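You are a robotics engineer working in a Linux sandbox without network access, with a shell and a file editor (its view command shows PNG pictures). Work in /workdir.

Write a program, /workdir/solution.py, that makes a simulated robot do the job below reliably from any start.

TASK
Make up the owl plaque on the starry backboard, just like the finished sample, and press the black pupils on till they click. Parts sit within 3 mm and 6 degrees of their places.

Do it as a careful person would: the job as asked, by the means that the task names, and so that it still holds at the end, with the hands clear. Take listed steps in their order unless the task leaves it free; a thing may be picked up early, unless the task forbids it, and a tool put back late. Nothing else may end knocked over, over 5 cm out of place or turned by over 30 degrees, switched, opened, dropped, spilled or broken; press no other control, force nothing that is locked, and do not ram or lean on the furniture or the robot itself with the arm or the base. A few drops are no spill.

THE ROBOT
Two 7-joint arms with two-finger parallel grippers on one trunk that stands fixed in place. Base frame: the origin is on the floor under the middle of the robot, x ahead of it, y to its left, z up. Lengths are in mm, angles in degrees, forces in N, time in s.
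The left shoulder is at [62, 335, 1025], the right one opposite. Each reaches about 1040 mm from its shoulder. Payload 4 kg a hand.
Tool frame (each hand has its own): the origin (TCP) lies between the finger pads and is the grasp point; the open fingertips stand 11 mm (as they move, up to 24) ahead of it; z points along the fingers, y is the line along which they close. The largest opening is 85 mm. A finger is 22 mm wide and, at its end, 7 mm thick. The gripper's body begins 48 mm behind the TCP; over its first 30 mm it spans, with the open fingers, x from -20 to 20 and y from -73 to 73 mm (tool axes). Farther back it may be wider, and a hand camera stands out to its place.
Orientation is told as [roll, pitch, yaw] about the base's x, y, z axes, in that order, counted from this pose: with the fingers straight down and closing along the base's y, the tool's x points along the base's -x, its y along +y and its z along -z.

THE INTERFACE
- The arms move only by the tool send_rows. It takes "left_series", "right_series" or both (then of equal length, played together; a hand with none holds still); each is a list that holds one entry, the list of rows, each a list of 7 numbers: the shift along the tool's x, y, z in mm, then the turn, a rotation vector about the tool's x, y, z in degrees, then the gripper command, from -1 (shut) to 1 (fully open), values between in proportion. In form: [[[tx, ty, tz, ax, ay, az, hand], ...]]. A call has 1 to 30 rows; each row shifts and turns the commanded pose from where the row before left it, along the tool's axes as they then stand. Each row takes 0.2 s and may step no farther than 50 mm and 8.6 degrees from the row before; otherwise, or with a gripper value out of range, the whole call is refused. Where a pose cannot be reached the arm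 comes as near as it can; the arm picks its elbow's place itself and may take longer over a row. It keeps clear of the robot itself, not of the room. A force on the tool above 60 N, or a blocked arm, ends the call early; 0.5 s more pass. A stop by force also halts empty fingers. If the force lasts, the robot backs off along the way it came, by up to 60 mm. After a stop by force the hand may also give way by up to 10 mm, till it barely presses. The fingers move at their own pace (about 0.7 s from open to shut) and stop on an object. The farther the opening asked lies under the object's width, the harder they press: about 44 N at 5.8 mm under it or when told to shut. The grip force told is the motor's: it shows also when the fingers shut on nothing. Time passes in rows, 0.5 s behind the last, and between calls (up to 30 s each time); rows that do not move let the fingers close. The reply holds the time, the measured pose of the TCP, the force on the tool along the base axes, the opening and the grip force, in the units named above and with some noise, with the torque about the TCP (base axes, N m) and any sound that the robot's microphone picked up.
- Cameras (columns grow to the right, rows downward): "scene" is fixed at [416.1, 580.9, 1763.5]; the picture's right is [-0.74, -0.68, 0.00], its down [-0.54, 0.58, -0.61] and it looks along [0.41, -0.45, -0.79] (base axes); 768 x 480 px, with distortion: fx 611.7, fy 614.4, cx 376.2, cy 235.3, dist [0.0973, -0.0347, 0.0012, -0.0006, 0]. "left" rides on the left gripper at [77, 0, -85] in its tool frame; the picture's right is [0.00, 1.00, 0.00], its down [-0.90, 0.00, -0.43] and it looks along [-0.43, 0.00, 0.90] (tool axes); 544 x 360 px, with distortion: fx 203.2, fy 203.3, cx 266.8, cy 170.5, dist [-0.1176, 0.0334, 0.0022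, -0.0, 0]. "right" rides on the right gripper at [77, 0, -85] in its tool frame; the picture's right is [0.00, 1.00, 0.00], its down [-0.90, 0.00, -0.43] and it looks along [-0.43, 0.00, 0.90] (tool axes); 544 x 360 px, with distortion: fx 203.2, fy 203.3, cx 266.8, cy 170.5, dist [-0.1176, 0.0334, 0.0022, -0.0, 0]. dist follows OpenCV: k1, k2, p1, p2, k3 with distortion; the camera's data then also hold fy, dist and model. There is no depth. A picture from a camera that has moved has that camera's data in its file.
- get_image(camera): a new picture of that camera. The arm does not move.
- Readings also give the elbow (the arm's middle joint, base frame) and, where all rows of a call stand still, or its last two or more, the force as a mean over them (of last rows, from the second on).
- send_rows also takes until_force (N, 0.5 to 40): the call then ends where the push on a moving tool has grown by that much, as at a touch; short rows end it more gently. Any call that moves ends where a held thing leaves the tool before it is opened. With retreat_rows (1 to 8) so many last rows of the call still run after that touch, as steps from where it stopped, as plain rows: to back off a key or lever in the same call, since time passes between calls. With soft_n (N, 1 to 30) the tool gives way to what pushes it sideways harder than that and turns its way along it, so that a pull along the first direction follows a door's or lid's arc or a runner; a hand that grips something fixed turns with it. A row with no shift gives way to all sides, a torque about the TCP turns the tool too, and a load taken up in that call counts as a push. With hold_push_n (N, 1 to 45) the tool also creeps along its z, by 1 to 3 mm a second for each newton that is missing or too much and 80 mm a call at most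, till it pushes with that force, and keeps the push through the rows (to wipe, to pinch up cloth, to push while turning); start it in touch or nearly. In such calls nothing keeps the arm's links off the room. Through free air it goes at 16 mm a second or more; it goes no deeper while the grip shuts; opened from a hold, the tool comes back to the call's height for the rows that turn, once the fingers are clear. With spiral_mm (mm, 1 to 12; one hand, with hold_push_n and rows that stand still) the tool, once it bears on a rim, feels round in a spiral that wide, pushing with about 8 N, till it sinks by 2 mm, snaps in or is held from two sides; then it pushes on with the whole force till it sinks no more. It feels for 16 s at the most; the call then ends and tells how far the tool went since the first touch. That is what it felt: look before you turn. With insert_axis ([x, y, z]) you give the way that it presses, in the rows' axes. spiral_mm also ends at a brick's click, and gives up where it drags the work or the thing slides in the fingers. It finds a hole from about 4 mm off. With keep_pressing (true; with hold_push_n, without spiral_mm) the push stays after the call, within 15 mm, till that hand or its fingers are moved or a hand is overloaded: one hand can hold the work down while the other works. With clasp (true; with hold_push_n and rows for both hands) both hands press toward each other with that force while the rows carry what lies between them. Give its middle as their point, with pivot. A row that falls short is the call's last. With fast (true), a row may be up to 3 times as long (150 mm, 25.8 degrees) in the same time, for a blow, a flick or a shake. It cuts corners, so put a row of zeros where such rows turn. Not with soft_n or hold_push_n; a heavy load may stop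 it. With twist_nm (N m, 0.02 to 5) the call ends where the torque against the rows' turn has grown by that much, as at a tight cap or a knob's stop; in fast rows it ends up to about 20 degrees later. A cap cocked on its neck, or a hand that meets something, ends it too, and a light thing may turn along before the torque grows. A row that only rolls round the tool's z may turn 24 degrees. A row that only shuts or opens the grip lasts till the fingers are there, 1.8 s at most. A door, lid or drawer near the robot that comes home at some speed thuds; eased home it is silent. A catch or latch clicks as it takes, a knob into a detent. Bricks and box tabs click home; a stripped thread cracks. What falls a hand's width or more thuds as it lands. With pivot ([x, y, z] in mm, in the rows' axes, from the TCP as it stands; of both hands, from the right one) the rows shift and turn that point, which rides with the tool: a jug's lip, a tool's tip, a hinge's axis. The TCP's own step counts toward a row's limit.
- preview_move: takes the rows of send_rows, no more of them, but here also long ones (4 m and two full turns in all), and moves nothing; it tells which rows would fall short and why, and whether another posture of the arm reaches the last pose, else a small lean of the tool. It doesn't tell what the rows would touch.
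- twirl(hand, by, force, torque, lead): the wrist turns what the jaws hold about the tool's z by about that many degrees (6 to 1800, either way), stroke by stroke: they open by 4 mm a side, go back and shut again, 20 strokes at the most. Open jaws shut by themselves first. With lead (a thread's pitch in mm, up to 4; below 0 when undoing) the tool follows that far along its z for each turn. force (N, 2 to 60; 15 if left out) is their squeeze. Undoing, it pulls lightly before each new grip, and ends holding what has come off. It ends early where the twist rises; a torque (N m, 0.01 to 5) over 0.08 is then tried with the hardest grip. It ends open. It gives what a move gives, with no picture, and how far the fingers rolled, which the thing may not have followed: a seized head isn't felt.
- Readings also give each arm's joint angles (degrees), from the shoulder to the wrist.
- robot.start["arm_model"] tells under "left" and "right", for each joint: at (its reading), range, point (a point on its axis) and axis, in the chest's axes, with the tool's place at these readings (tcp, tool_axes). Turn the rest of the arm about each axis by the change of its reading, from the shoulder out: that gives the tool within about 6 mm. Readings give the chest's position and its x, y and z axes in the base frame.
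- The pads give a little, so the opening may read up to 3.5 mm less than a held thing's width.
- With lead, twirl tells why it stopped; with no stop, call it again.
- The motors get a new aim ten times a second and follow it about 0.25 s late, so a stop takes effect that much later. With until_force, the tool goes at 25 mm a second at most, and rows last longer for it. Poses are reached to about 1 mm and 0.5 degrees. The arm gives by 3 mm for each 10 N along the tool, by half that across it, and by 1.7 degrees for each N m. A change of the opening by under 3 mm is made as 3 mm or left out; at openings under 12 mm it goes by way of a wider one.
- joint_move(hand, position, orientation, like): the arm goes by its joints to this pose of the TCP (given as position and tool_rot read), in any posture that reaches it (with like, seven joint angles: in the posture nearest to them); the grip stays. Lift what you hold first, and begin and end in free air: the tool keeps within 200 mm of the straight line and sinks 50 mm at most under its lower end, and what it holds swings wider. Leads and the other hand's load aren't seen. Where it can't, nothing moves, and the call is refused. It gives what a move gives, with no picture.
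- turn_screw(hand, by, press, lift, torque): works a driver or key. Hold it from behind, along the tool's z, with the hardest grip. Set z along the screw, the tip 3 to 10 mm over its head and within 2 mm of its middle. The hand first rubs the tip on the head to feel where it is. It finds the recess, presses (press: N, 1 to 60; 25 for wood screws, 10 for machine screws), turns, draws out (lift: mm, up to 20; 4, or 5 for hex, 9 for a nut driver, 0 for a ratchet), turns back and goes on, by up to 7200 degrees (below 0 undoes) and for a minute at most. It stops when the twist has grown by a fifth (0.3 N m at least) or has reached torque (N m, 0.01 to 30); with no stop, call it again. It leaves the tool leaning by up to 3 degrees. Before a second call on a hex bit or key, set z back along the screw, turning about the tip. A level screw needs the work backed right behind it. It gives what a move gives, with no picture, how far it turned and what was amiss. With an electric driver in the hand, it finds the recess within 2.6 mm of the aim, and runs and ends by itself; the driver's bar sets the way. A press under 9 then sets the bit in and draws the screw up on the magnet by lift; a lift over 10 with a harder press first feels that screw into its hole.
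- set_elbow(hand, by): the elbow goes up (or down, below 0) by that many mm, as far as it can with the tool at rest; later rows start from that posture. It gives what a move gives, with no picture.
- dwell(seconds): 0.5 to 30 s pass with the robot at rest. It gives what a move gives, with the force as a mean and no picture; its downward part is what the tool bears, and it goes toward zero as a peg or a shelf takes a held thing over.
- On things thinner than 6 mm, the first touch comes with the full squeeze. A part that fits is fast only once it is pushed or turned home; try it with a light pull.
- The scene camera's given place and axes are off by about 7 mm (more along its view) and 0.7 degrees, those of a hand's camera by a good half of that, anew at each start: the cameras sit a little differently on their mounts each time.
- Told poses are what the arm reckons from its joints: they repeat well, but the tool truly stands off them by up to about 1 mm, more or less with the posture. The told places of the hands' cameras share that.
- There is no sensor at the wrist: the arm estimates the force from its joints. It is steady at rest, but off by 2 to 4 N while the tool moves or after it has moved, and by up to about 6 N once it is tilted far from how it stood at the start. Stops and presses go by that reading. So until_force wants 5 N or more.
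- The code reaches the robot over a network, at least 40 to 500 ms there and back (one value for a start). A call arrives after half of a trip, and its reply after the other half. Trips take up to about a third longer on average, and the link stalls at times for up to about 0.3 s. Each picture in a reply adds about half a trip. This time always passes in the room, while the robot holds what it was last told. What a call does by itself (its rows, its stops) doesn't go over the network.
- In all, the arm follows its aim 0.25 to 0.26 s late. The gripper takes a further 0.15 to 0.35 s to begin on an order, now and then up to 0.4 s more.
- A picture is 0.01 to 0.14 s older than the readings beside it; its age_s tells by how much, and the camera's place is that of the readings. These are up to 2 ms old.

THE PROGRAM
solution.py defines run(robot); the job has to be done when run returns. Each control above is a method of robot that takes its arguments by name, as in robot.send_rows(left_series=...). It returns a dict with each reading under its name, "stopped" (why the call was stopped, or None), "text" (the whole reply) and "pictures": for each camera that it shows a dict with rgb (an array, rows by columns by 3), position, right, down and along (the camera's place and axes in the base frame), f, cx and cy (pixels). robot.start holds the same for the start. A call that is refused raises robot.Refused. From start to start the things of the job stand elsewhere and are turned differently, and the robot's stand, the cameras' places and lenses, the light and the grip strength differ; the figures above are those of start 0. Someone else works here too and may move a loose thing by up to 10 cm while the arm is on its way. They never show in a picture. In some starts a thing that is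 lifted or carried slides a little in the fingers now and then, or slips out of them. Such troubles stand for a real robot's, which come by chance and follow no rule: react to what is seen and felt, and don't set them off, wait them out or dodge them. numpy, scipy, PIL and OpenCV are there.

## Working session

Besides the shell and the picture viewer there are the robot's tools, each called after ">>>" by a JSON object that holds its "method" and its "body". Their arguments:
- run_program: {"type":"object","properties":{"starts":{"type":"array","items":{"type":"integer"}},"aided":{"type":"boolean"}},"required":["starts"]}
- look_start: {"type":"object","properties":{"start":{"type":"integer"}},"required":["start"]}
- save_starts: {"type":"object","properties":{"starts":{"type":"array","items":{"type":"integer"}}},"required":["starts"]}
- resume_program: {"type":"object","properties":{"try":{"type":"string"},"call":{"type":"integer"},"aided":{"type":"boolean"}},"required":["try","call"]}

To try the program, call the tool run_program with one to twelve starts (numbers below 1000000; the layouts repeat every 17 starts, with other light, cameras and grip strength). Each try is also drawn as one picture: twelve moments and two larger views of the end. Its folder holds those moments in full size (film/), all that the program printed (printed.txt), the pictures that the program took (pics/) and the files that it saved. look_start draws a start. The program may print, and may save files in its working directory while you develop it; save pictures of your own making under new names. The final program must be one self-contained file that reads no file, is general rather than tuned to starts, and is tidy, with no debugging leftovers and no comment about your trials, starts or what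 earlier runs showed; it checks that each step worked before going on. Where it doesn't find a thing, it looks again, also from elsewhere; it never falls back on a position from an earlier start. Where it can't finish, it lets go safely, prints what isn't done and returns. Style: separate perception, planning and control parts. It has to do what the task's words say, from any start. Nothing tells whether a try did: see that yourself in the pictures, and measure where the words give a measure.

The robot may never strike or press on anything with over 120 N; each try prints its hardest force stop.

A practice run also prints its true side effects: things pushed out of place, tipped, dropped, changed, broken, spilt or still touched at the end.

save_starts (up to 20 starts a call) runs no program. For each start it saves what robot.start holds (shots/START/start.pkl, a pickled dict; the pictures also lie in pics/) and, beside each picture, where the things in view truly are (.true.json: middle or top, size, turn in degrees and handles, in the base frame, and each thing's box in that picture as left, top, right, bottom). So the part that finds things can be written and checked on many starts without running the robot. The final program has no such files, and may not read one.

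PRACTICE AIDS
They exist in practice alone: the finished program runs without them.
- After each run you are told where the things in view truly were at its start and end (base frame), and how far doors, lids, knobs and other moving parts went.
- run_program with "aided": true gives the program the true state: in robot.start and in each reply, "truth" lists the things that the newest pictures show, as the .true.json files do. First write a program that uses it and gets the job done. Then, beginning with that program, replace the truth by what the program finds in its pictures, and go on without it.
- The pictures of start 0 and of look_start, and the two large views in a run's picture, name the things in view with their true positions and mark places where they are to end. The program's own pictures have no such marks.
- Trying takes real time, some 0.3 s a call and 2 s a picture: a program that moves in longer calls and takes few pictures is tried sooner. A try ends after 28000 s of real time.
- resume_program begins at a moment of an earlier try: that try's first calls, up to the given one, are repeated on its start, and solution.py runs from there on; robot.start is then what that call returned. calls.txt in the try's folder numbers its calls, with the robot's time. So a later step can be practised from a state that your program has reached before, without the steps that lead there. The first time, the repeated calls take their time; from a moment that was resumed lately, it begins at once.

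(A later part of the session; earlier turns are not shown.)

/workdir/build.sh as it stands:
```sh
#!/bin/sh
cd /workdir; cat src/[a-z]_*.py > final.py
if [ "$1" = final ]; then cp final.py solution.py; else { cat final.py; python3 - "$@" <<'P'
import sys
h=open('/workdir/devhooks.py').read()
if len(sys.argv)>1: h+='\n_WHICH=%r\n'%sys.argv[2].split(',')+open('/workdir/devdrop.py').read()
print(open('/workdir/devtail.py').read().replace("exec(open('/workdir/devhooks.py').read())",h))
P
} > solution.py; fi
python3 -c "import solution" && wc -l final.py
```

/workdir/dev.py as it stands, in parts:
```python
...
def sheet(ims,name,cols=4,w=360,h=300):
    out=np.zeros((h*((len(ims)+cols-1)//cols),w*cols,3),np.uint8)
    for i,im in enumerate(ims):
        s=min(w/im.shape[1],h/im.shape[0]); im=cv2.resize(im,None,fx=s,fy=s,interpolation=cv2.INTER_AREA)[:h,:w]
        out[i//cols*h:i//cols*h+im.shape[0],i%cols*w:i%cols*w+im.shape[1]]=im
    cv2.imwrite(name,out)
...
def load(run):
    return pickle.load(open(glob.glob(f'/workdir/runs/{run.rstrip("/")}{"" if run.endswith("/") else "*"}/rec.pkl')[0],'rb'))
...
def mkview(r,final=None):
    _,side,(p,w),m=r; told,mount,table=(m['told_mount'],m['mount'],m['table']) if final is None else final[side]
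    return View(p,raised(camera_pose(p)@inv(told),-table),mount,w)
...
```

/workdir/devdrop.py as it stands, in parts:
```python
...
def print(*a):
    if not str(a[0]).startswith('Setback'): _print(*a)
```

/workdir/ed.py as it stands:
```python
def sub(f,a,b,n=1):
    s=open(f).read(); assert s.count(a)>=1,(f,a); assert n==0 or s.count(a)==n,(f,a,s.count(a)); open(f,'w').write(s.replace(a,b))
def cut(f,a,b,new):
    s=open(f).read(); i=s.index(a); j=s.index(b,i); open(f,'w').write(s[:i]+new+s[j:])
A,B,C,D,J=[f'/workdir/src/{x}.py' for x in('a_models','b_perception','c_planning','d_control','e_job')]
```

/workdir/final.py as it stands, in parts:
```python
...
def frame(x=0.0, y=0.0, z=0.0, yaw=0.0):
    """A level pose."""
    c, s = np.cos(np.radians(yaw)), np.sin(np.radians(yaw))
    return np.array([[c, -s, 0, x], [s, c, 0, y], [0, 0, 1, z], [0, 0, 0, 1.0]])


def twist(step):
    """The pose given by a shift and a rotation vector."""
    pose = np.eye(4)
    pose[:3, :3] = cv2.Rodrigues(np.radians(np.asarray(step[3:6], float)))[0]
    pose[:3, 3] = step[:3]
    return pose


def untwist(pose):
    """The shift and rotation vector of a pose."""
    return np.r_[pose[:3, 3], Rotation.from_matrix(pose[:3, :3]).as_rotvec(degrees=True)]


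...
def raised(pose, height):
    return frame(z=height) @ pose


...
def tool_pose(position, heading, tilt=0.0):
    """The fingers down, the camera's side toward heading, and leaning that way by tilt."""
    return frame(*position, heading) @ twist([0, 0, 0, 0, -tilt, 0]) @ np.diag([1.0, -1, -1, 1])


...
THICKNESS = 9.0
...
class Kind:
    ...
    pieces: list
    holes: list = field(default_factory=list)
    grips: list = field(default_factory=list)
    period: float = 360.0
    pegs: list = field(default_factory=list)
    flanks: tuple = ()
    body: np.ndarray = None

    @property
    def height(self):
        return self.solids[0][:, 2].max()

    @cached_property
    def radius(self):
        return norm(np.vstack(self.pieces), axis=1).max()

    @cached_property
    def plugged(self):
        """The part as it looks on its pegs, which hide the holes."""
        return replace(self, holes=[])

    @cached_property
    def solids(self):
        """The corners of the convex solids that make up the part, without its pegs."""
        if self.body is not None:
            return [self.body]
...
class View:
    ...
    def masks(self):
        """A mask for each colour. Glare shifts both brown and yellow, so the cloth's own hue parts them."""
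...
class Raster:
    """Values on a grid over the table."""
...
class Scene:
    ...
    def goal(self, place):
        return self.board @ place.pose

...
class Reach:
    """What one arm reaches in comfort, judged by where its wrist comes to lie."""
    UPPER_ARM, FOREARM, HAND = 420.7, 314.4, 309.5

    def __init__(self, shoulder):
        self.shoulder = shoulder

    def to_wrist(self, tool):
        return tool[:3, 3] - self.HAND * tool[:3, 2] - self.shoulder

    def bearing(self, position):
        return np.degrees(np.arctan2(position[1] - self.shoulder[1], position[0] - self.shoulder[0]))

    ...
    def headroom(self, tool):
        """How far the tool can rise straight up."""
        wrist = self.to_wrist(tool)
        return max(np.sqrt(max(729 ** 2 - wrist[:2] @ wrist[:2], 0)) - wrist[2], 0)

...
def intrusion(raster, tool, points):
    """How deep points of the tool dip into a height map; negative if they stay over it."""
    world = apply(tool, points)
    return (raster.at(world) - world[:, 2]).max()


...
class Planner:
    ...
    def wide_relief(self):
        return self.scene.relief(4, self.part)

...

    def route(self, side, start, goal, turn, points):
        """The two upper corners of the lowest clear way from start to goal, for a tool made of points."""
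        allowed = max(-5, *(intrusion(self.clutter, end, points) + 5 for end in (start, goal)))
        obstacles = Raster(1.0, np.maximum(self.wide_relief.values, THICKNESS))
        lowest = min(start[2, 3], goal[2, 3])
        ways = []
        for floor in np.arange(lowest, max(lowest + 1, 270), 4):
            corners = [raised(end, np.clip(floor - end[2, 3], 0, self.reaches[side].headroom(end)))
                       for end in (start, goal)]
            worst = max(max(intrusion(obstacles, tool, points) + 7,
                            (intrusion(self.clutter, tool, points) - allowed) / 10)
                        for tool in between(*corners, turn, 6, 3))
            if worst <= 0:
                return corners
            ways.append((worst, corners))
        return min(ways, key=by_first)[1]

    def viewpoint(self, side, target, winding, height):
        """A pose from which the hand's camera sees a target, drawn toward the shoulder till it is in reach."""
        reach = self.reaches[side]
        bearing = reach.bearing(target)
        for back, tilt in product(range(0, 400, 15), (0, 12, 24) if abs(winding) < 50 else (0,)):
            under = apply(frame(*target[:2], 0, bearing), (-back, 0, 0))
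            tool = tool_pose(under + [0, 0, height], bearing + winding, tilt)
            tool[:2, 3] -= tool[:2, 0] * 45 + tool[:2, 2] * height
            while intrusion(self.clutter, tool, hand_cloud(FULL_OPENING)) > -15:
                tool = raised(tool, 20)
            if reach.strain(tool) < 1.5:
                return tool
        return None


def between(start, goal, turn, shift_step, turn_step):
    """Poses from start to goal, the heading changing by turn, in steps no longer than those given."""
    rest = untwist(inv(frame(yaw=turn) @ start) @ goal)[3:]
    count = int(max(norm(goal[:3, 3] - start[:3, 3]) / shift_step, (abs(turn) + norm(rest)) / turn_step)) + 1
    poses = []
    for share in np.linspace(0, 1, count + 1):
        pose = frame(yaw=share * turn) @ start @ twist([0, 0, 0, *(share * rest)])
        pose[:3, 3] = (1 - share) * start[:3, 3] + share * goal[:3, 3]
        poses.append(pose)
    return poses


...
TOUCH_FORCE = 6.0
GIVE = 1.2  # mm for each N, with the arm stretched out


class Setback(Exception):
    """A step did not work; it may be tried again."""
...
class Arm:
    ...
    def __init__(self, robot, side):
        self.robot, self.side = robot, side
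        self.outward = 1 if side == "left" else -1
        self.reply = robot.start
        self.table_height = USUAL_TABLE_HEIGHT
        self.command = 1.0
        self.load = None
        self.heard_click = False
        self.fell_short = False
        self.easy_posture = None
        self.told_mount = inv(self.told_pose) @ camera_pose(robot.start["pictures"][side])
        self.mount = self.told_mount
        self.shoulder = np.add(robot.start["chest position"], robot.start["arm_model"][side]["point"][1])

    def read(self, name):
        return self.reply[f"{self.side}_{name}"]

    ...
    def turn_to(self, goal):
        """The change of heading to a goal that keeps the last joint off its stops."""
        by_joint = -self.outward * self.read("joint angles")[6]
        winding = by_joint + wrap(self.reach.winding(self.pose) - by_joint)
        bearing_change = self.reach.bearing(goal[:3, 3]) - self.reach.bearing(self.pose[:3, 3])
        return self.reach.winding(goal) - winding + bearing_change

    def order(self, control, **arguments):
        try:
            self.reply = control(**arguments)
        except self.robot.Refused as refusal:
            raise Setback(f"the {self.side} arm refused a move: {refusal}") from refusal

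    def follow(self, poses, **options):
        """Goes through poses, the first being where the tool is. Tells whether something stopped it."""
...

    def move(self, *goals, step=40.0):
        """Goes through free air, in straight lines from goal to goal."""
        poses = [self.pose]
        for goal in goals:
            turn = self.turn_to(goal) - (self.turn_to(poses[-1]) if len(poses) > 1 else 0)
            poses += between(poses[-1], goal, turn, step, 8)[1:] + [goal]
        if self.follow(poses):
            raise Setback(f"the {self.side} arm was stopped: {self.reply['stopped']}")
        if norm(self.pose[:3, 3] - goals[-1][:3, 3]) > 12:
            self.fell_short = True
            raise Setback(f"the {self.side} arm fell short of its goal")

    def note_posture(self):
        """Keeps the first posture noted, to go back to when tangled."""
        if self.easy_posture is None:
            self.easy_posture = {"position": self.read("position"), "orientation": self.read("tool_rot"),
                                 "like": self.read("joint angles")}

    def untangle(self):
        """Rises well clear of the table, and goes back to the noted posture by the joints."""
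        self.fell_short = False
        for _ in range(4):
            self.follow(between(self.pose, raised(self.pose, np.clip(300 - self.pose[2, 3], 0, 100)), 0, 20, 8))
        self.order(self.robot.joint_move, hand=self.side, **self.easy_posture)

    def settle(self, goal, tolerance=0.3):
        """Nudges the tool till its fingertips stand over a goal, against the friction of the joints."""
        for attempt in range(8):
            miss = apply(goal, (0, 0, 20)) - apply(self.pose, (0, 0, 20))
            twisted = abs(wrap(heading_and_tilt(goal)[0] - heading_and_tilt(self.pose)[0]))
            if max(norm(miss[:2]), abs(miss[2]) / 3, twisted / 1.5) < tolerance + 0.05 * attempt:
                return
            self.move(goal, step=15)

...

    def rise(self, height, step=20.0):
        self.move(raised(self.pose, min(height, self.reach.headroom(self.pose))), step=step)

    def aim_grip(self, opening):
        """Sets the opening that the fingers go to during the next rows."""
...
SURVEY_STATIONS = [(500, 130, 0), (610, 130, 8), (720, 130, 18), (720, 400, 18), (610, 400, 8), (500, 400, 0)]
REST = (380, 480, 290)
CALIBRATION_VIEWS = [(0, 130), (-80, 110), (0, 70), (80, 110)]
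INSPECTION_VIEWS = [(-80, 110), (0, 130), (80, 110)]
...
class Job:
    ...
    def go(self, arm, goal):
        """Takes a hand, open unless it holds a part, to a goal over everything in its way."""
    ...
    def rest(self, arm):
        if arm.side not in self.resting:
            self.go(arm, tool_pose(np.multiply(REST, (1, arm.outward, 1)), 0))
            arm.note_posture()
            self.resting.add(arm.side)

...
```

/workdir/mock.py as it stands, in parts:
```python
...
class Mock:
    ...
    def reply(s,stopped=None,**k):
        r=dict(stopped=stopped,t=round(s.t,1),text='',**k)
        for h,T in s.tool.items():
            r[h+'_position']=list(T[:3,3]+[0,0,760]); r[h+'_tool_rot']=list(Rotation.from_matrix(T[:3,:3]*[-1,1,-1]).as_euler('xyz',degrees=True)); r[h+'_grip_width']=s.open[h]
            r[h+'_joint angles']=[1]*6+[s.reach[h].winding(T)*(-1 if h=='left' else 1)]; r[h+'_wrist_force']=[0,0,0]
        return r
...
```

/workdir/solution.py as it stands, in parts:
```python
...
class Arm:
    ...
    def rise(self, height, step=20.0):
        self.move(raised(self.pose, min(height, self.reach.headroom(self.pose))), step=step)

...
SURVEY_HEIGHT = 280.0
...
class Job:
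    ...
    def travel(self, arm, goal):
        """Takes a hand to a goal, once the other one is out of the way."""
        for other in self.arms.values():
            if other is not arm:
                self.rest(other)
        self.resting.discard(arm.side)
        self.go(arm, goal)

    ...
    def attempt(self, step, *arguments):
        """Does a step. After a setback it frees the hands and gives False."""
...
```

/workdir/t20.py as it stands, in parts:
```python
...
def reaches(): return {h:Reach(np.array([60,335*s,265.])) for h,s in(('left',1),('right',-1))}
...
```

```bash
cd /workdir && cp -r src src_v5 && python3 - <<'E'
from ed import *
sub(D,'''GIVE = 1.2  # mm for each N, with the arm stretched out
''','''GIVE = 1.2  # mm for each N, with the arm stretched out
REST = (380, 480, 290)
RESTING_JOINTS = [-25, 7, 0, 98, 0, 75, 25]
''')
sub(J,'REST = (380, 480, 290)\n','')
sub(D,'''        self.easy_posture = None
''','''        self.resting_pose = tool_pose(np.multiply(REST, (1, self.outward, 1)), 0)
''')
cut(D,'    @property\n    def tangled','    @property\n    def load_pose','''    @property
    def shoulder_flipped(self):
        return abs(self.read("joint angles")[0]) > 90

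    @property
    def tangled(self):
        """Whether the arm is in a posture that keeps it from its goals: a flipped shoulder or wrist, say."""
        return self.fell_short or self.shoulder_flipped or self.read("joint angles")[5] < 0

''')
cut(D,'    def note_posture','    def settle','''    def untangle(self):
        """Rises well clear of the table, and goes to rest by the joints. A shoulder flips back best at rest."""
        self.fell_short = False
        for _ in range(4):
            wanting = REST[2] - self.pose[2, 3]
            if wanting > 15:
                self.follow(between(self.pose, raised(self.pose, min(wanting, 100)), 0, 20, 8))
        if self.shoulder_flipped:
            self.follow(between(self.pose, self.resting_pose, self.turn_to(self.resting_pose), 40, 8))
        position = raised(self.resting_pose, self.table_height)[:3, 3].tolist()
        self.order(self.robot.joint_move, hand=self.side, position=position, orientation=[0, 0, 180],
                   like=RESTING_JOINTS)

''')
sub(J,'''            self.go(arm, tool_pose(np.multiply(REST, (1, arm.outward, 1)), 0))
            arm.note_posture()
''','''            self.go(arm, arm.resting_pose)
''')
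sub(C,'''    UPPER_ARM, FOREARM, HAND = 420.7, 314.4, 309.5
''','''    UPPER_ARM, FOREARM, HAND = 420.7, 314.4, 309.5
    STRETCHED = 729.0
''')
sub(C,'max(729 ** 2 -','max(self.STRETCHED ** 2 -')
cut(C,'    def route(','    def viewpoint','''    def route(self, side, start, goal, turn, points):
        """The upper corners of the lowest clear way from start to goal, for a tool made of points.

        Where a straight way would overstretch the arm, it bends toward the robot.
        """
        reach = self.reaches[side]
        allowed = max(-5, *(intrusion(self.clutter, end, points) + 5 for end in (start, goal)))
        longest = max(reach.STRETCHED, *(norm(reach.to_wrist(end)) for end in (start, goal))) + 2
        obstacles = Raster(1.0, np.maximum(self.wide_relief.values, THICKNESS))
        lowest = min(start[2, 3], goal[2, 3])
        ways = []
        for bend, floor in product((0, 80, 160), np.arange(lowest, max(lowest + 1, 270), 4)):
            first, last = (raised(end, np.clip(floor - end[2, 3], 0, reach.headroom(end))) for end in (start, goal))
            middle = frame(-bend) @ blend(first, last, turn, 0.5)
            tools = between(first, middle, turn / 2, 6, 3) + between(middle, last, turn / 2, 6, 3)
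            if max(norm(reach.to_wrist(tool)) for tool in tools) > longest and ways:
                continue
            worst = max(max(intrusion(obstacles, tool, points) + 7, norm(reach.to_wrist(tool)) - longest,
                            (intrusion(self.clutter, tool, points) - allowed) / 10) for tool in tools)
            ways.append((worst, [first, middle, last] if bend else [first, last]))
            if worst <= 0:
                break
        return min(ways, key=by_first)[1]

''')
s=open(C).read(); i=s.index('def between(')
open(C,'w').write(s[:i]+'''def other_turning(start, goal, turn):
    """The rotation vector that is left between two poses, once the heading has changed by turn."""
    return untwist(inv(frame(yaw=turn) @ start) @ goal)[3:]


def blend(start, goal, turn, share):
    """The pose a share of the way from start to goal, the heading changing by turn."""
    pose = frame(yaw=share * turn) @ start @ twist([0, 0, 0, *(share * other_turning(start, goal, turn))])
    pose[:3, 3] = (1 - share) * start[:3, 3] + share * goal[:3, 3]
    return pose


def between(start, goal, turn, shift_step, turn_step):
    """Poses from start to goal, in steps no longer than those given."""
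    shift, turning = norm(goal[:3, 3] - start[:3, 3]), abs(turn) + norm(other_turning(start, goal, turn))
    count = int(max(shift / shift_step, turning / turn_step)) + 1
    return [blend(start, goal, turn, share) for share in np.linspace(0, 1, count + 1)]
''')
E
cat devhooks.py devtail.py; grep -n "joint" mock.py
```

```text
_cal=calibrate
def calibrate(views,boards):
    m0=views[0].mount; m,b,e=_cal(views,boards); _REC.append(('note','cal %s %s misfit %.2f %s %s'%(np.round(untwist(inv(m0)@m),2).tolist(),_fmt(b),e,[len(v.stars) for v in views],[round(float(a.table_height),1) for a in _JOB[0].arms.values()]))); return m,b,e
_fit=fit
def fit(views,kind,start,*a,**k):
    s=_fit(views,kind,start,*a,**k)
    import sys; by=sys._getframe(1).f_code.co_name
    if by not in('detect','locate','<listcomp>','height_seen'):
        ax=a[1] if len(a)>1 else start
        _REC.append(('fit',by,_kn(kind),start,s.pose,s.score,a,k))
        _REC.append(('note','  fit %s %s %.2f d=%s'%(by,kind.name,s.score,np.round(untwist(inv(ax)@s.pose@inv(start)@ax),2).tolist())))
    return s
def _kn(k): return k.name
def _sight(j,r,kind,near): _REC.append(('note','LOCATE %s near %s: %s'%(kind.name,_fmt(near),[(_fmt(s.pose),round(float(lean_of(s.pose))),round(float(s.score),2)) for s in r[:2]])))
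def _wrap(cls,name,f):
    g=getattr(cls,name)
    def w(self,*a,**k):
        try: r=g(self,*a,**k)
        except Setback as e:
            if not getattr(e,'noted',0): e.noted=1; _REC.append(('note','SETBACK in %s: %s'%(name,e)))
            raise
        f(self,r,*a); return r
    setattr(cls,name,w)
_wrap(Job,'plan',lambda j,t,place,*a:_REC.append(('note','PLAN %s %s at %s w%.0f head/tilt %s cost %.1f stop %s'%(place.name,t.hold.side,_fmt(t.part.pose),t.hold.width,np.round(heading_and_tilt(t.part.pose@t.hold.tool)).tolist(),t.cost,('RESCUE' if t.rescue else None) if t.stopover is None else _fmt(t.stopover)))))
_wrap(Job,'verify',lambda j,r,arm,place:_REC.append(('note','SEATED %s %.1f'%(place.name,r))))
_wrap(Job,'engage',lambda j,r,arm,seat,m:_REC.append(('note','ENGAGE %s %s %s misses %s at %s rel %.1f'%(seat.place.name,arm.side,r,np.round(m,1).tolist(),np.round(j.offset(arm,seat),1).tolist(),seat.release))))
_wrap(Job,'drive',lambda j,r,arm,seat:_REC.append(('note','DRIVE %s %s at %s %s'%(seat.place.name,r,np.round(j.offset(arm,seat),1).tolist(),'click' if arm.heard_click else ''))))
_wrap(Job,'height_seen',lambda j,r,v,place:None if r is not None else _REC.append(('note','UNSEEN %s'%place.name)))
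_wrap(Job,'push_home',lambda j,r,place:_REC.append(('note','PUSHED %s'%place.name)))
_wrap(Job,'lay_flat',lambda j,r,arm:_REC.append(('note','FLIP done')))
_wrap(Job,'sight',_sight)
_wrap(Arm,'untangle',lambda *a:_REC.append(('note','FLIP untangled')))
for _n in('pick','seat','approach','set_down','advance','prepare','free_hand','inspect'): _wrap(Job,_n,lambda *a:None)


# ---- dev only ----
import pickle as _pk, time as _time, traceback as _tb
_REC=[]; _run=run; _JOB=[]
def _fmt(T): return np.round([*T[:3,3],yaw_of(T)],1).tolist()
def _note(*a):
    print(*a); _REC.append(('note',' '.join(map(str,a))))
_shoot=Arm.shoot
def _shoot2(self):
    r=self.robot.get_image(camera=self.side); s=(r['pictures'][self.side],self.opening)
    import inspect
    _REC.append(('shot',self.side,s,dict(told_mount=self.told_mount,mount=self.mount,table=self.table_height,pose=self.pose,by=[f.function for f in inspect.stack()[1:4]],truth=r.get('truth'),scene=_snap())))
    return s
Arm.shoot=_shoot2
def _snap():
    if not _JOB: return None
    s=_JOB[0].scene
    return dict(board=s.board,loose=[(_kn(p.kind),p.pose) for p in s.loose],seated=[(p.name,p.pose) for p in s.seated])
_follow=Arm.follow
def _follow2(self,poses,**o):
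    r=_follow(self,poses,**o)
    _REC.append(('move',self.side,poses[-1],self.pose,o,{k:v for k,v in self.reply.items() if k not in('pictures','arm_model')}))
    return r
Arm.follow=_follow2
_init=Job.__init__
def _init2(self,robot): _init(self,robot); _JOB.append(self)
Job.__init__=_init2
exec(open('/workdir/devhooks.py').read())
def run(robot):
    t0=_time.process_time()
    try: _run(robot)
    except Exception: print(_tb.format_exc()[-500:])
    finally:
        j=_JOB[0]; _REC.append(('end',_snap(),j.scene.bare.values,j.scene.clutter.values,{h:(a.told_mount,a.mount,a.table_height) for h,a in j.arms.items()}))
        _pk.dump(_REC,open('rec.pkl','wb')); print('cpu %.0f s, sim %.0f s, %d pictures'%(_time.process_time()-t0,max(a.reply['t'] for a in j.arms.values()),sum(r[0]=='shot' for r in _REC)))
27:            r[h+'_joint angles']=[1]*6+[s.reach[h].winding(T)*(-1 if h=='left' else 1)]; r[h+'_wrist_force']=[0,0,0]
```

```bash
cd /workdir && ./build.sh final && cat >> solution.py <<'E'


def run(robot):
    job = Job(robot)
    for arm in job.arms.values():
        arm.rise(max(SURVEY_HEIGHT - arm.pose[2, 3], 0))
    for arm in sorted(job.arms.values(), key=lambda arm: -arm.outward * arm.pose[1, 3]):
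        f = arm.shoulder_flipped
        ok = job.attempt(job.rest, arm)
        if f:
            print(arm.side, ok, np.round(arm.read("joint angles")).tolist(), np.round(arm.pose[:3, 3]).tolist(), arm.reply["t"])
            job.travel(arm, tool_pose((720, arm.outward * 130, 280), 0, 18))
            print(np.round(arm.read("joint angles")).tolist())
            job.rest(arm)
E
```

```text
2118 final.py
```

>>> {"method": "run_program", "body": {"starts": [17,262,25,215,46,233,201], "aided": true}}

```text
start 17: the program ran to its end; ended at 33 s after 8 calls; force stops 0; side effects: none; picture: runs/026_start17/film.png
truly, at the start (base frame, mm): starry backboard middle [755.0, -91.0, 777.0], turned -89.0 degrees; wooden branch middle [750.0, 210.0, 764.0], turned 169.0 degrees; wooden owl body middle [795.0, 51.0, 764.0], turned -165.0 degrees; wooden owl head middle [749.0, -255.0, 770.0], turned -164.0 degrees; wooden owl wing middle [705.0, 49.0, 764.0], turned 17.0 degrees; wooden owl wing middle [642.0, -259.0, 764.0], turned 46.0 degrees; wooden owl feet middle [755.0, -364.0, 764.0], turned 110.0 degrees; wooden heart middle [685.0, 133.0, 764.0], turned 151.0 degrees; wooden owl beak middle [623.0, -332.0, 764.0], turned 172.0 degrees; wooden eye disc middle [747.0, 332.0, 764.0], turned -26.0 degrees; wooden eye disc middle [703.0, -449.0, 764.0], turned 162.0 degrees; pupil button middle [763.0, 270.0, 766.0], turned 98.0 degrees; pupil button middle [632.0, -379.0, 766.0], turned 88.0 degrees
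truly, at the end (base frame, mm): starry backboard middle [755.0, -91.0, 777.0], turned -89.0 degrees; wooden branch middle [750.0, 210.0, 764.0], turned 169.0 degrees; wooden owl body middle [795.0, 51.0, 764.0], turned -165.0 degrees; wooden owl head middle [749.0, -255.0, 770.0], turned -164.0 degrees; wooden owl wing middle [705.0, 49.0, 764.0], turned 17.0 degrees; wooden owl wing middle [642.0, -259.0, 764.0], turned 46.0 degrees; wooden owl feet middle [755.0, -364.0, 764.0], turned 110.0 degrees; wooden heart middle [685.0, 133.0, 764.0], turned 151.0 degrees; wooden owl beak middle [623.0, -332.0, 764.0], turned 172.0 degrees; wooden eye disc middle [747.0, 332.0, 764.0], turned -26.0 degrees; wooden eye disc middle [703.0, -449.0, 764.0], turned 162.0 degrees; pupil button middle [763.0, 270.0, 766.0], turned 98.0 degrees; pupil button middle [632.0, -379.0, 766.0], turned 88.0 degrees
right True [-23.0, 7.0, 2.0, 99.0, -0.0, 75.0, 26.0] [380.0, -479.0, 290.0] 17.3
[17.0, 43.0, -6.0, 47.0, 11.0, 74.0, -23.0]

start 262: the program ran to its end; ended at 31 s after 8 calls; force stops 0; side effects: none; picture: runs/026_start262/film.png
truly, at the start (base frame, mm): starry backboard middle [519.0, 90.0, 777.0], turned -97.0 degrees; wooden branch middle [556.0, 358.0, 764.0], turned -14.0 degrees; wooden owl body middle [530.0, 254.0, 764.0], turned -84.0 degrees; wooden owl head middle [587.0, -137.0, 770.0], turned -154.0 degrees; wooden owl wing middle [543.0, 454.0, 764.0], turned -2.0 degrees; wooden owl wing middle [437.0, -63.0, 764.0], turned -63.0 degrees; wooden owl feet middle [539.0, -389.0, 764.0], turned -158.0 degrees; wooden heart middle [427.0, 229.0, 764.0], turned 4.0 degrees; wooden owl beak middle [598.0, -280.0, 764.0],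 turned 117.0 degrees; wooden eye disc middle [672.0, 107.0, 764.0], turned 115.0 degrees; wooden eye disc middle [478.0, -237.0, 764.0], turned -49.0 degrees; pupil button middle [613.0, 271.0, 766.0], turned 15.0 degrees; pupil button middle [551.0, -258.0, 766.0], turned -145.0 degrees; cream gift card middle [735.0, 140.0, 760.0], turned -76.0 degrees; bag of carded green buttons middle [742.0, 285.0, 765.0], turned -76.0 degrees; blue gift card middle [755.0, -5.0, 760.0], turned -99.0 degrees
truly, at the end (base frame, mm): starry backboard middle [519.0, 90.0, 777.0], turned -97.0 degrees; wooden branch middle [556.0, 358.0, 764.0], turned -14.0 degrees; wooden owl body middle [530.0, 254.0, 764.0], turned -84.0 degrees; wooden owl head middle [587.0, -137.0, 770.0], turned -154.0 degrees; wooden owl wing middle [543.0, 454.0, 764.0], turned -2.0 degrees; wooden owl wing middle [437.0, -63.0, 764.0], turned -63.0 degrees; wooden owl feet middle [539.0, -389.0, 764.0], turned -158.0 degrees; wooden heart middle [427.0, 229.0, 764.0], turned 4.0 degrees; wooden owl beak middle [598.0, -280.0, 764.0], turned 117.0 degrees; wooden eye disc middle [672.0, 107.0, 764.0], turned 115.0 degrees; wooden eye disc middle [478.0, -237.0, 764.0], turned -49.0 degrees; pupil button middle [613.0, 271.0, 766.0], turned 15.0 degrees; pupil button middle [551.0, -258.0, 766.0], turned -145.0 degrees; finished owl sample middle [734.0, -370.0, 856.0], turned -118.0 degrees
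right True [-21.0, 7.0, 5.0, 99.0, -0.0, 75.0, 26.0] [380.0, -480.0, 290.0] 16.2
[17.0, 43.0, -6.0, 46.0, 10.0, 74.0, -22.0]

start 25: the program ran to its end; ended at 42 s after 9 calls; force stops 0; side effects: none; picture: runs/026_start25/film.png
truly, at the start (base frame, mm): starry backboard middle [604.0, -25.0, 777.0], turned -102.0 degrees; wooden branch middle [452.0, 0.0, 764.0], turned 97.0 degrees; wooden owl body middle [639.0, 223.0, 764.0], turned -145.0 degrees; wooden owl head middle [637.0, -182.0, 770.0], turned 3.0 degrees; wooden owl wing middle [562.0, 378.0, 764.0], turned -102.0 degrees; wooden owl wing middle [508.0, -172.0, 764.0], turned -165.0 degrees; wooden owl feet middle [580.0, -409.0, 764.0], turned -146.0 degrees; wooden heart middle [497.0, 172.0, 764.0], turned 84.0 degrees; wooden owl beak middle [596.0, -346.0, 764.0], turned 24.0 degrees; wooden eye disc middle [488.0, 242.0, 764.0], turned 23.0 degrees; wooden eye disc middle [487.0, -292.0, 764.0], turned -115.0 degrees; pupil button middle [524.0, 309.0, 766.0], turned -141.0 degrees; pupil button middle [573.0, -287.0, 766.0], turned -105.0 degrees
truly, at the end (base frame, mm): starry backboard middle [604.0, -25.0, 777.0], turned -102.0 degrees; wooden branch middle [452.0, 0.0, 764.0], turned 97.0 degrees; wooden owl body middle [639.0, 223.0, 764.0], turned -145.0 degrees; wooden owl head middle [637.0, -182.0, 770.0], turned 3.0 degrees; wooden owl wing middle [562.0, 378.0, 764.0], turned -102.0 degrees; wooden owl wing middle [508.0, -172.0, 764.0], turned -165.0 degrees; wooden owl feet middle [580.0, -409.0, 764.0], turned -146.0 degrees; wooden heart middle [497.0, 172.0, 764.0], turned 84.0 degrees; wooden owl beak middle [596.0, -346.0, 764.0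], turned 24.0 degrees; wooden eye disc middle [488.0, 242.0, 764.0], turned 23.0 degrees; wooden eye disc middle [487.0, -292.0, 764.0], turned -115.0 degrees; pupil button middle [524.0, 309.0, 766.0], turned -141.0 degrees; pupil button middle [573.0, -287.0, 766.0], turned -105.0 degrees
right True [-22.0, 7.0, 5.0, 99.0, -1.0, 75.0, 26.0] [380.0, -480.0, 289.0] 26.6
[17.0, 43.0, -5.0, 47.0, 10.0, 73.0, -22.0]

start 215: the program ran to its end; ended at 41 s after 9 calls; force stops 0; side effects: none; picture: runs/026_start215/film.png
truly, at the start (base frame, mm): starry backboard middle [592.0, -82.0, 777.0], turned -92.0 degrees; wooden branch middle [532.0, 218.0, 764.0], turned 92.0 degrees; wooden owl body middle [619.0, 205.0, 764.0], turned 30.0 degrees; wooden owl head middle [651.0, -249.0, 770.0], turned -179.0 degrees; wooden owl wing middle [456.0, 3.0, 764.0], turned 176.0 degrees; wooden owl wing middle [505.0, -224.0, 764.0], turned 139.0 degrees; wooden owl feet middle [557.0, -314.0, 764.0], turned -5.0 degrees; wooden heart middle [539.0, 107.0, 764.0], turned 73.0 degrees; wooden owl beak middle [588.0, -475.0, 764.0], turned -22.0 degrees; wooden eye disc middle [646.0, 66.0, 764.0], turned -25.0 degrees; wooden eye disc middle [527.0, -418.0, 764.0], turned -61.0 degrees; pupil button middle [688.0, 328.0, 766.0], turned -155.0 degrees; pupil button middle [629.0, -404.0, 766.0], turned -139.0 degrees; bag of carded green buttons middle [792.0, 135.0, 765.0], turned -76.0 degrees; cream gift card middle [785.0, -10.0, 760.0], turned -76.0 degrees; bag of carded blue buttons middle [805.0, 275.0, 765.0], turned -95.0 degrees
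truly, at the end (base frame, mm): starry backboard middle [592.0, -82.0, 777.0], turned -92.0 degrees; wooden branch middle [532.0, 218.0, 764.0], turned 92.0 degrees; wooden owl body middle [619.0, 205.0, 764.0], turned 30.0 degrees; wooden owl head middle [651.0, -249.0, 770.0], turned -179.0 degrees; wooden owl wing middle [456.0, 3.0, 764.0], turned 176.0 degrees; wooden owl wing middle [505.0, -224.0, 764.0], turned 139.0 degrees; wooden owl feet middle [557.0, -314.0, 764.0], turned -5.0 degrees; wooden heart middle [539.0, 107.0, 764.0], turned 73.0 degrees; wooden owl beak middle [588.0, -475.0, 764.0], turned -22.0 degrees; wooden eye disc middle [646.0, 66.0, 764.0], turned -25.0 degrees; wooden eye disc middle [527.0, -418.0, 764.0], turned -61.0 degrees; pupil button middle [688.0, 328.0, 766.0], turned -155.0 degrees; pupil button middle [629.0, -404.0, 766.0], turned -139.0 degrees
right True [-22.0, 7.0, 4.0, 98.0, -1.0, 75.0, 26.0] [381.0, -480.0, 290.0] 25.8
[17.0, 43.0, -5.0, 47.0, 10.0, 74.0, -22.0]

start 46: the program ran to its end; ended at 30 s after 8 calls; force stops 0; side effects: none; picture: runs/026_start46/film.png
truly, at the start (base frame, mm): starry backboard middle [667.0, 135.0, 777.0], turned -91.0 degrees; wooden branch middle [692.0, 438.0, 764.0], turned 175.0 degrees; wooden owl body middle [658.0, 339.0, 764.0], turned 166.0 degrees; wooden owl head middle [685.0, -45.0, 770.0], turned -1.0 degrees; wooden owl wing middle [587.0, 518.0, 764.0], turned -39.0 degrees; wooden owl wing middle [514.0, 77.0, 764.0], turned -8.0 degrees; wooden owl feet middle [553.0, -268.0, 764.0], turned 99.0 degrees; wooden heart middle [583.0, 428.0, 764.0], turned -79.0 degrees; wooden owl beak middle [528.0, -157.0, 764.0], turned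 28.0 degrees; wooden eye disc middle [697.0, 509.0, 764.0], turned -178.0 degrees; wooden eye disc middle [541.0, -49.0, 764.0], turned 156.0 degrees; pupil button middle [560.0, 310.0, 766.0], turned 119.0 degrees; pupil button middle [645.0, -177.0, 766.0], turned 86.0 degrees
truly, at the end (base frame, mm): starry backboard middle [667.0, 135.0, 777.0], turned -91.0 degrees; wooden branch middle [692.0, 438.0, 764.0], turned 175.0 degrees; wooden owl body middle [658.0, 339.0, 764.0], turned 166.0 degrees; wooden owl head middle [685.0, -45.0, 770.0], turned -1.0 degrees; wooden owl wing middle [587.0, 518.0, 764.0], turned -39.0 degrees; wooden owl wing middle [514.0, 77.0, 764.0], turned -8.0 degrees; wooden owl feet middle [553.0, -268.0, 764.0], turned 99.0 degrees; wooden heart middle [583.0, 428.0, 764.0], turned -79.0 degrees; wooden owl beak middle [528.0, -157.0, 764.0], turned 28.0 degrees; wooden eye disc middle [697.0, 509.0, 764.0], turned -178.0 degrees; wooden eye disc middle [541.0, -49.0, 764.0], turned 156.0 degrees; pupil button middle [560.0, 310.0, 766.0], turned 119.0 degrees; pupil button middle [645.0, -177.0, 766.0], turned 86.0 degrees
left True [-22.0, 7.0, 4.0, 98.0, -1.0, 75.0, 26.0] [380.0, 480.0, 290.0] 15.2
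[17.0, 43.0, -5.0, 47.0, 10.0, 74.0, -22.0]

start 233: the program ran to its end; ended at 30 s after 8 calls; force stops 0; side effects: none; picture: runs/026_start233/film.png
truly, at the start (base frame, mm): starry backboard middle [667.0, 135.0, 777.0], turned -91.0 degrees; wooden branch middle [692.0, 438.0, 764.0], turned 175.0 degrees; wooden owl body middle [658.0, 340.0, 764.0], turned 166.0 degrees; wooden owl head middle [685.0, -45.0, 770.0], turned -1.0 degrees; wooden owl wing middle [587.0, 518.0, 764.0], turned -39.0 degrees; wooden owl wing middle [514.0, 77.0, 764.0], turned -8.0 degrees; wooden owl feet middle [553.0, -268.0, 764.0], turned 99.0 degrees; wooden heart middle [583.0, 428.0, 764.0], turned -79.0 degrees; wooden owl beak middle [528.0, -157.0, 764.0], turned 29.0 degrees; wooden eye disc middle [697.0, 509.0, 764.0], turned -178.0 degrees; wooden eye disc middle [541.0, -49.0, 764.0], turned 156.0 degrees; pupil button middle [560.0, 310.0, 766.0], turned 119.0 degrees; pupil button middle [645.0, -177.0, 766.0], turned 86.0 degrees
truly, at the end (base frame, mm): starry backboard middle [667.0, 135.0, 777.0], turned -91.0 degrees; wooden branch middle [692.0, 438.0, 764.0], turned 175.0 degrees; wooden owl body middle [658.0, 340.0, 764.0], turned 166.0 degrees; wooden owl head middle [685.0, -45.0, 770.0], turned -1.0 degrees; wooden owl wing middle [587.0, 518.0, 764.0], turned -39.0 degrees; wooden owl wing middle [514.0, 77.0, 764.0], turned -8.0 degrees; wooden owl feet middle [553.0, -268.0, 764.0], turned 99.0 degrees; wooden heart middle [583.0, 428.0, 764.0], turned -79.0 degrees; wooden owl beak middle [528.0, -157.0, 764.0], turned 29.0 degrees; wooden eye disc middle [697.0, 509.0, 764.0], turned -178.0 degrees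; wooden eye disc middle [541.0, -49.0, 764.0], turned 156.0 degrees; pupil button middle [560.0, 310.0, 766.0], turned 119.0 degrees; pupil button middle [645.0, -177.0, 766.0], turned 86.0 degrees
left True [-24.0, 7.0, 2.0, 98.0, -0.0, 75.0, 25.0] [380.0, 480.0, 290.0] 15.2
[18.0, 43.0, -4.0, 48.0, 10.0, 73.0, -22.0]

start 201: the program ran to its end; ended at 42 s after 9 calls; force stops 0; side effects: none; picture: runs/026_start201/film.png
truly, at the start (base frame, mm): starry backboard middle [600.0, -70.0, 777.0], turned -90.0 degrees; wooden branch middle [642.0, 342.0, 764.0], turned 140.0 degrees; wooden owl body middle [514.0, 357.0, 764.0], turned 141.0 degrees; wooden owl head middle [602.0, -491.0, 770.0], turned 0.0 degrees; wooden owl wing middle [570.0, 154.0, 764.0], turned -117.0 degrees; wooden owl wing middle [655.0, -213.0, 764.0], turned -7.0 degrees; wooden owl feet middle [580.0, -309.0, 764.0], turned 23.0 degrees; wooden heart middle [540.0, 72.0, 764.0], turned -35.0 degrees; wooden owl beak middle [659.0, -375.0, 764.0], turned -75.0 degrees; wooden eye disc middle [663.0, 246.0, 764.0], turned 44.0 degrees; wooden eye disc middle [575.0, -231.0, 764.0], turned -32.0 degrees; pupil button middle [599.0, 45.0, 766.0], turned 128.0 degrees; pupil button middle [538.0, -370.0, 766.0], turned 120.0 degrees
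truly, at the end (base frame, mm): starry backboard middle [600.0, -70.0, 777.0], turned -90.0 degrees; wooden branch middle [642.0, 342.0, 764.0], turned 140.0 degrees; wooden owl body middle [514.0, 357.0, 764.0], turned 141.0 degrees; wooden owl head middle [602.0, -491.0, 770.0], turned 0.0 degrees; wooden owl wing middle [570.0, 154.0, 764.0], turned -117.0 degrees; wooden owl wing middle [655.0, -213.0, 764.0], turned -7.0 degrees; wooden owl feet middle [580.0, -309.0, 764.0], turned 23.0 degrees; wooden heart middle [540.0, 72.0, 764.0], turned -35.0 degrees; wooden owl beak middle [659.0, -375.0, 764.0], turned -75.0 degrees; wooden eye disc middle [663.0, 246.0, 764.0], turned 44.0 degrees; wooden eye disc middle [575.0, -231.0, 764.0], turned -32.0 degrees; pupil button middle [599.0, 45.0, 766.0], turned 128.0 degrees; pupil button middle [538.0, -370.0, 766.0], turned 120.0 degrees
right True [-21.0, 6.0, 5.0, 99.0, -1.0, 74.0, 26.0] [380.0, -480.0, 290.0] 26.8
[17.0, 43.0, -5.0, 47.0, 10.0, 73.0, -22.0]
```

```bash
cd /workdir && python3 - <<'E'
from ed import *
cut(D,'    def move(self','    def untangle','''    def glide(self, poses):
        """Goes through poses in free air."""
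        if self.follow(poses):
            raise Setback(f"the {self.side} arm was stopped: {self.reply['stopped']}")
        if norm(self.pose[:3, 3] - poses[-1][:3, 3]) > 12:
            self.fell_short = True
            raise Setback(f"the {self.side} arm fell short of its goal")

    def move(self, *goals, step=40.0):
        """Goes through free air, in straight lines from goal to goal."""
        poses = [self.pose]
        for goal in goals:
            turn = self.turn_to(goal) - (self.turn_to(poses[-1]) if len(poses) > 1 else 0)
            poses += between(poses[-1], goal, turn, step, 8)[1:] + [goal]
        self.glide(poses)

    def rise(self, height, step=20.0):
        goal = raised(self.pose, min(height, self.reach.headroom(self.pose)))
        self.glide(between(self.pose, goal, 0, step, 8) + [goal])

''')
sub(D,'''    def rise(self, height, step=20.0):
        self.move(raised(self.pose, min(height, self.reach.headroom(self.pose))), step=step)

''','')
E
cat > t25.py <<'E'
from dev import *
COL={'cloth':(80,180,200),'brown':(40,80,150),'green':(60,160,60),'teal':(170,170,0),'blue':(200,60,0),'white':(255,255,255),'pink':(200,120,255),'black':(70,70,70)}
def alter(rgb,gain,lift=0): return np.uint8(np.clip(rgb*np.array(gain)*(1-lift)+255*lift,0,255))
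ims=[]
def show(v,t):
    m=np.zeros_like(v.rgb)
    for c,x in COL.items(): m[v.masks[c]>0]=x
    im=v.rgb[...,::-1].copy(); cv2.putText(im,t,(4,24),0,.7,(0,0,0),2); ims.extend([im,m])
for run in ('020_start100/','020_start101/'):
    R=load(run); sh=[r for r in R if r[0]=='shot' and r[1]=='left']; v=mkview(sh[1]); c=np.median(v.rgb[v.masks['cloth']>0],0); ref=np.array([205,177,81.])
    for n,g in (('warm',[1.1,1,.88]),('cool',[.92,1,1.14])):
        r=sh[1]; p,w=r[2]; v=mkview((r[0],r[1],({**p,'rgb':alter(p['rgb'],ref/c*1.3*g,.12)},w),r[3])); show(v,n+str(np.median(v.rgb[100:200].reshape(-1,3),0)))
for run in ('025_start111/','025_start238/','025_start261/','025_start219/'):
    R=load(run); sh=[r for r in R if r[0]=='shot']
    med=[np.median(r[2][0]['rgb'][100:250].reshape(-1,3),0) for r in sh]; i=int(np.argmax([m.sum() for m in med])); show(mkview(sh[i]),run[4:]+str(med[i]))
sheet(ims,'v/a.png',cols=4,w=450,h=298)
E
python3 t25.py
```

```text
(no output)
```

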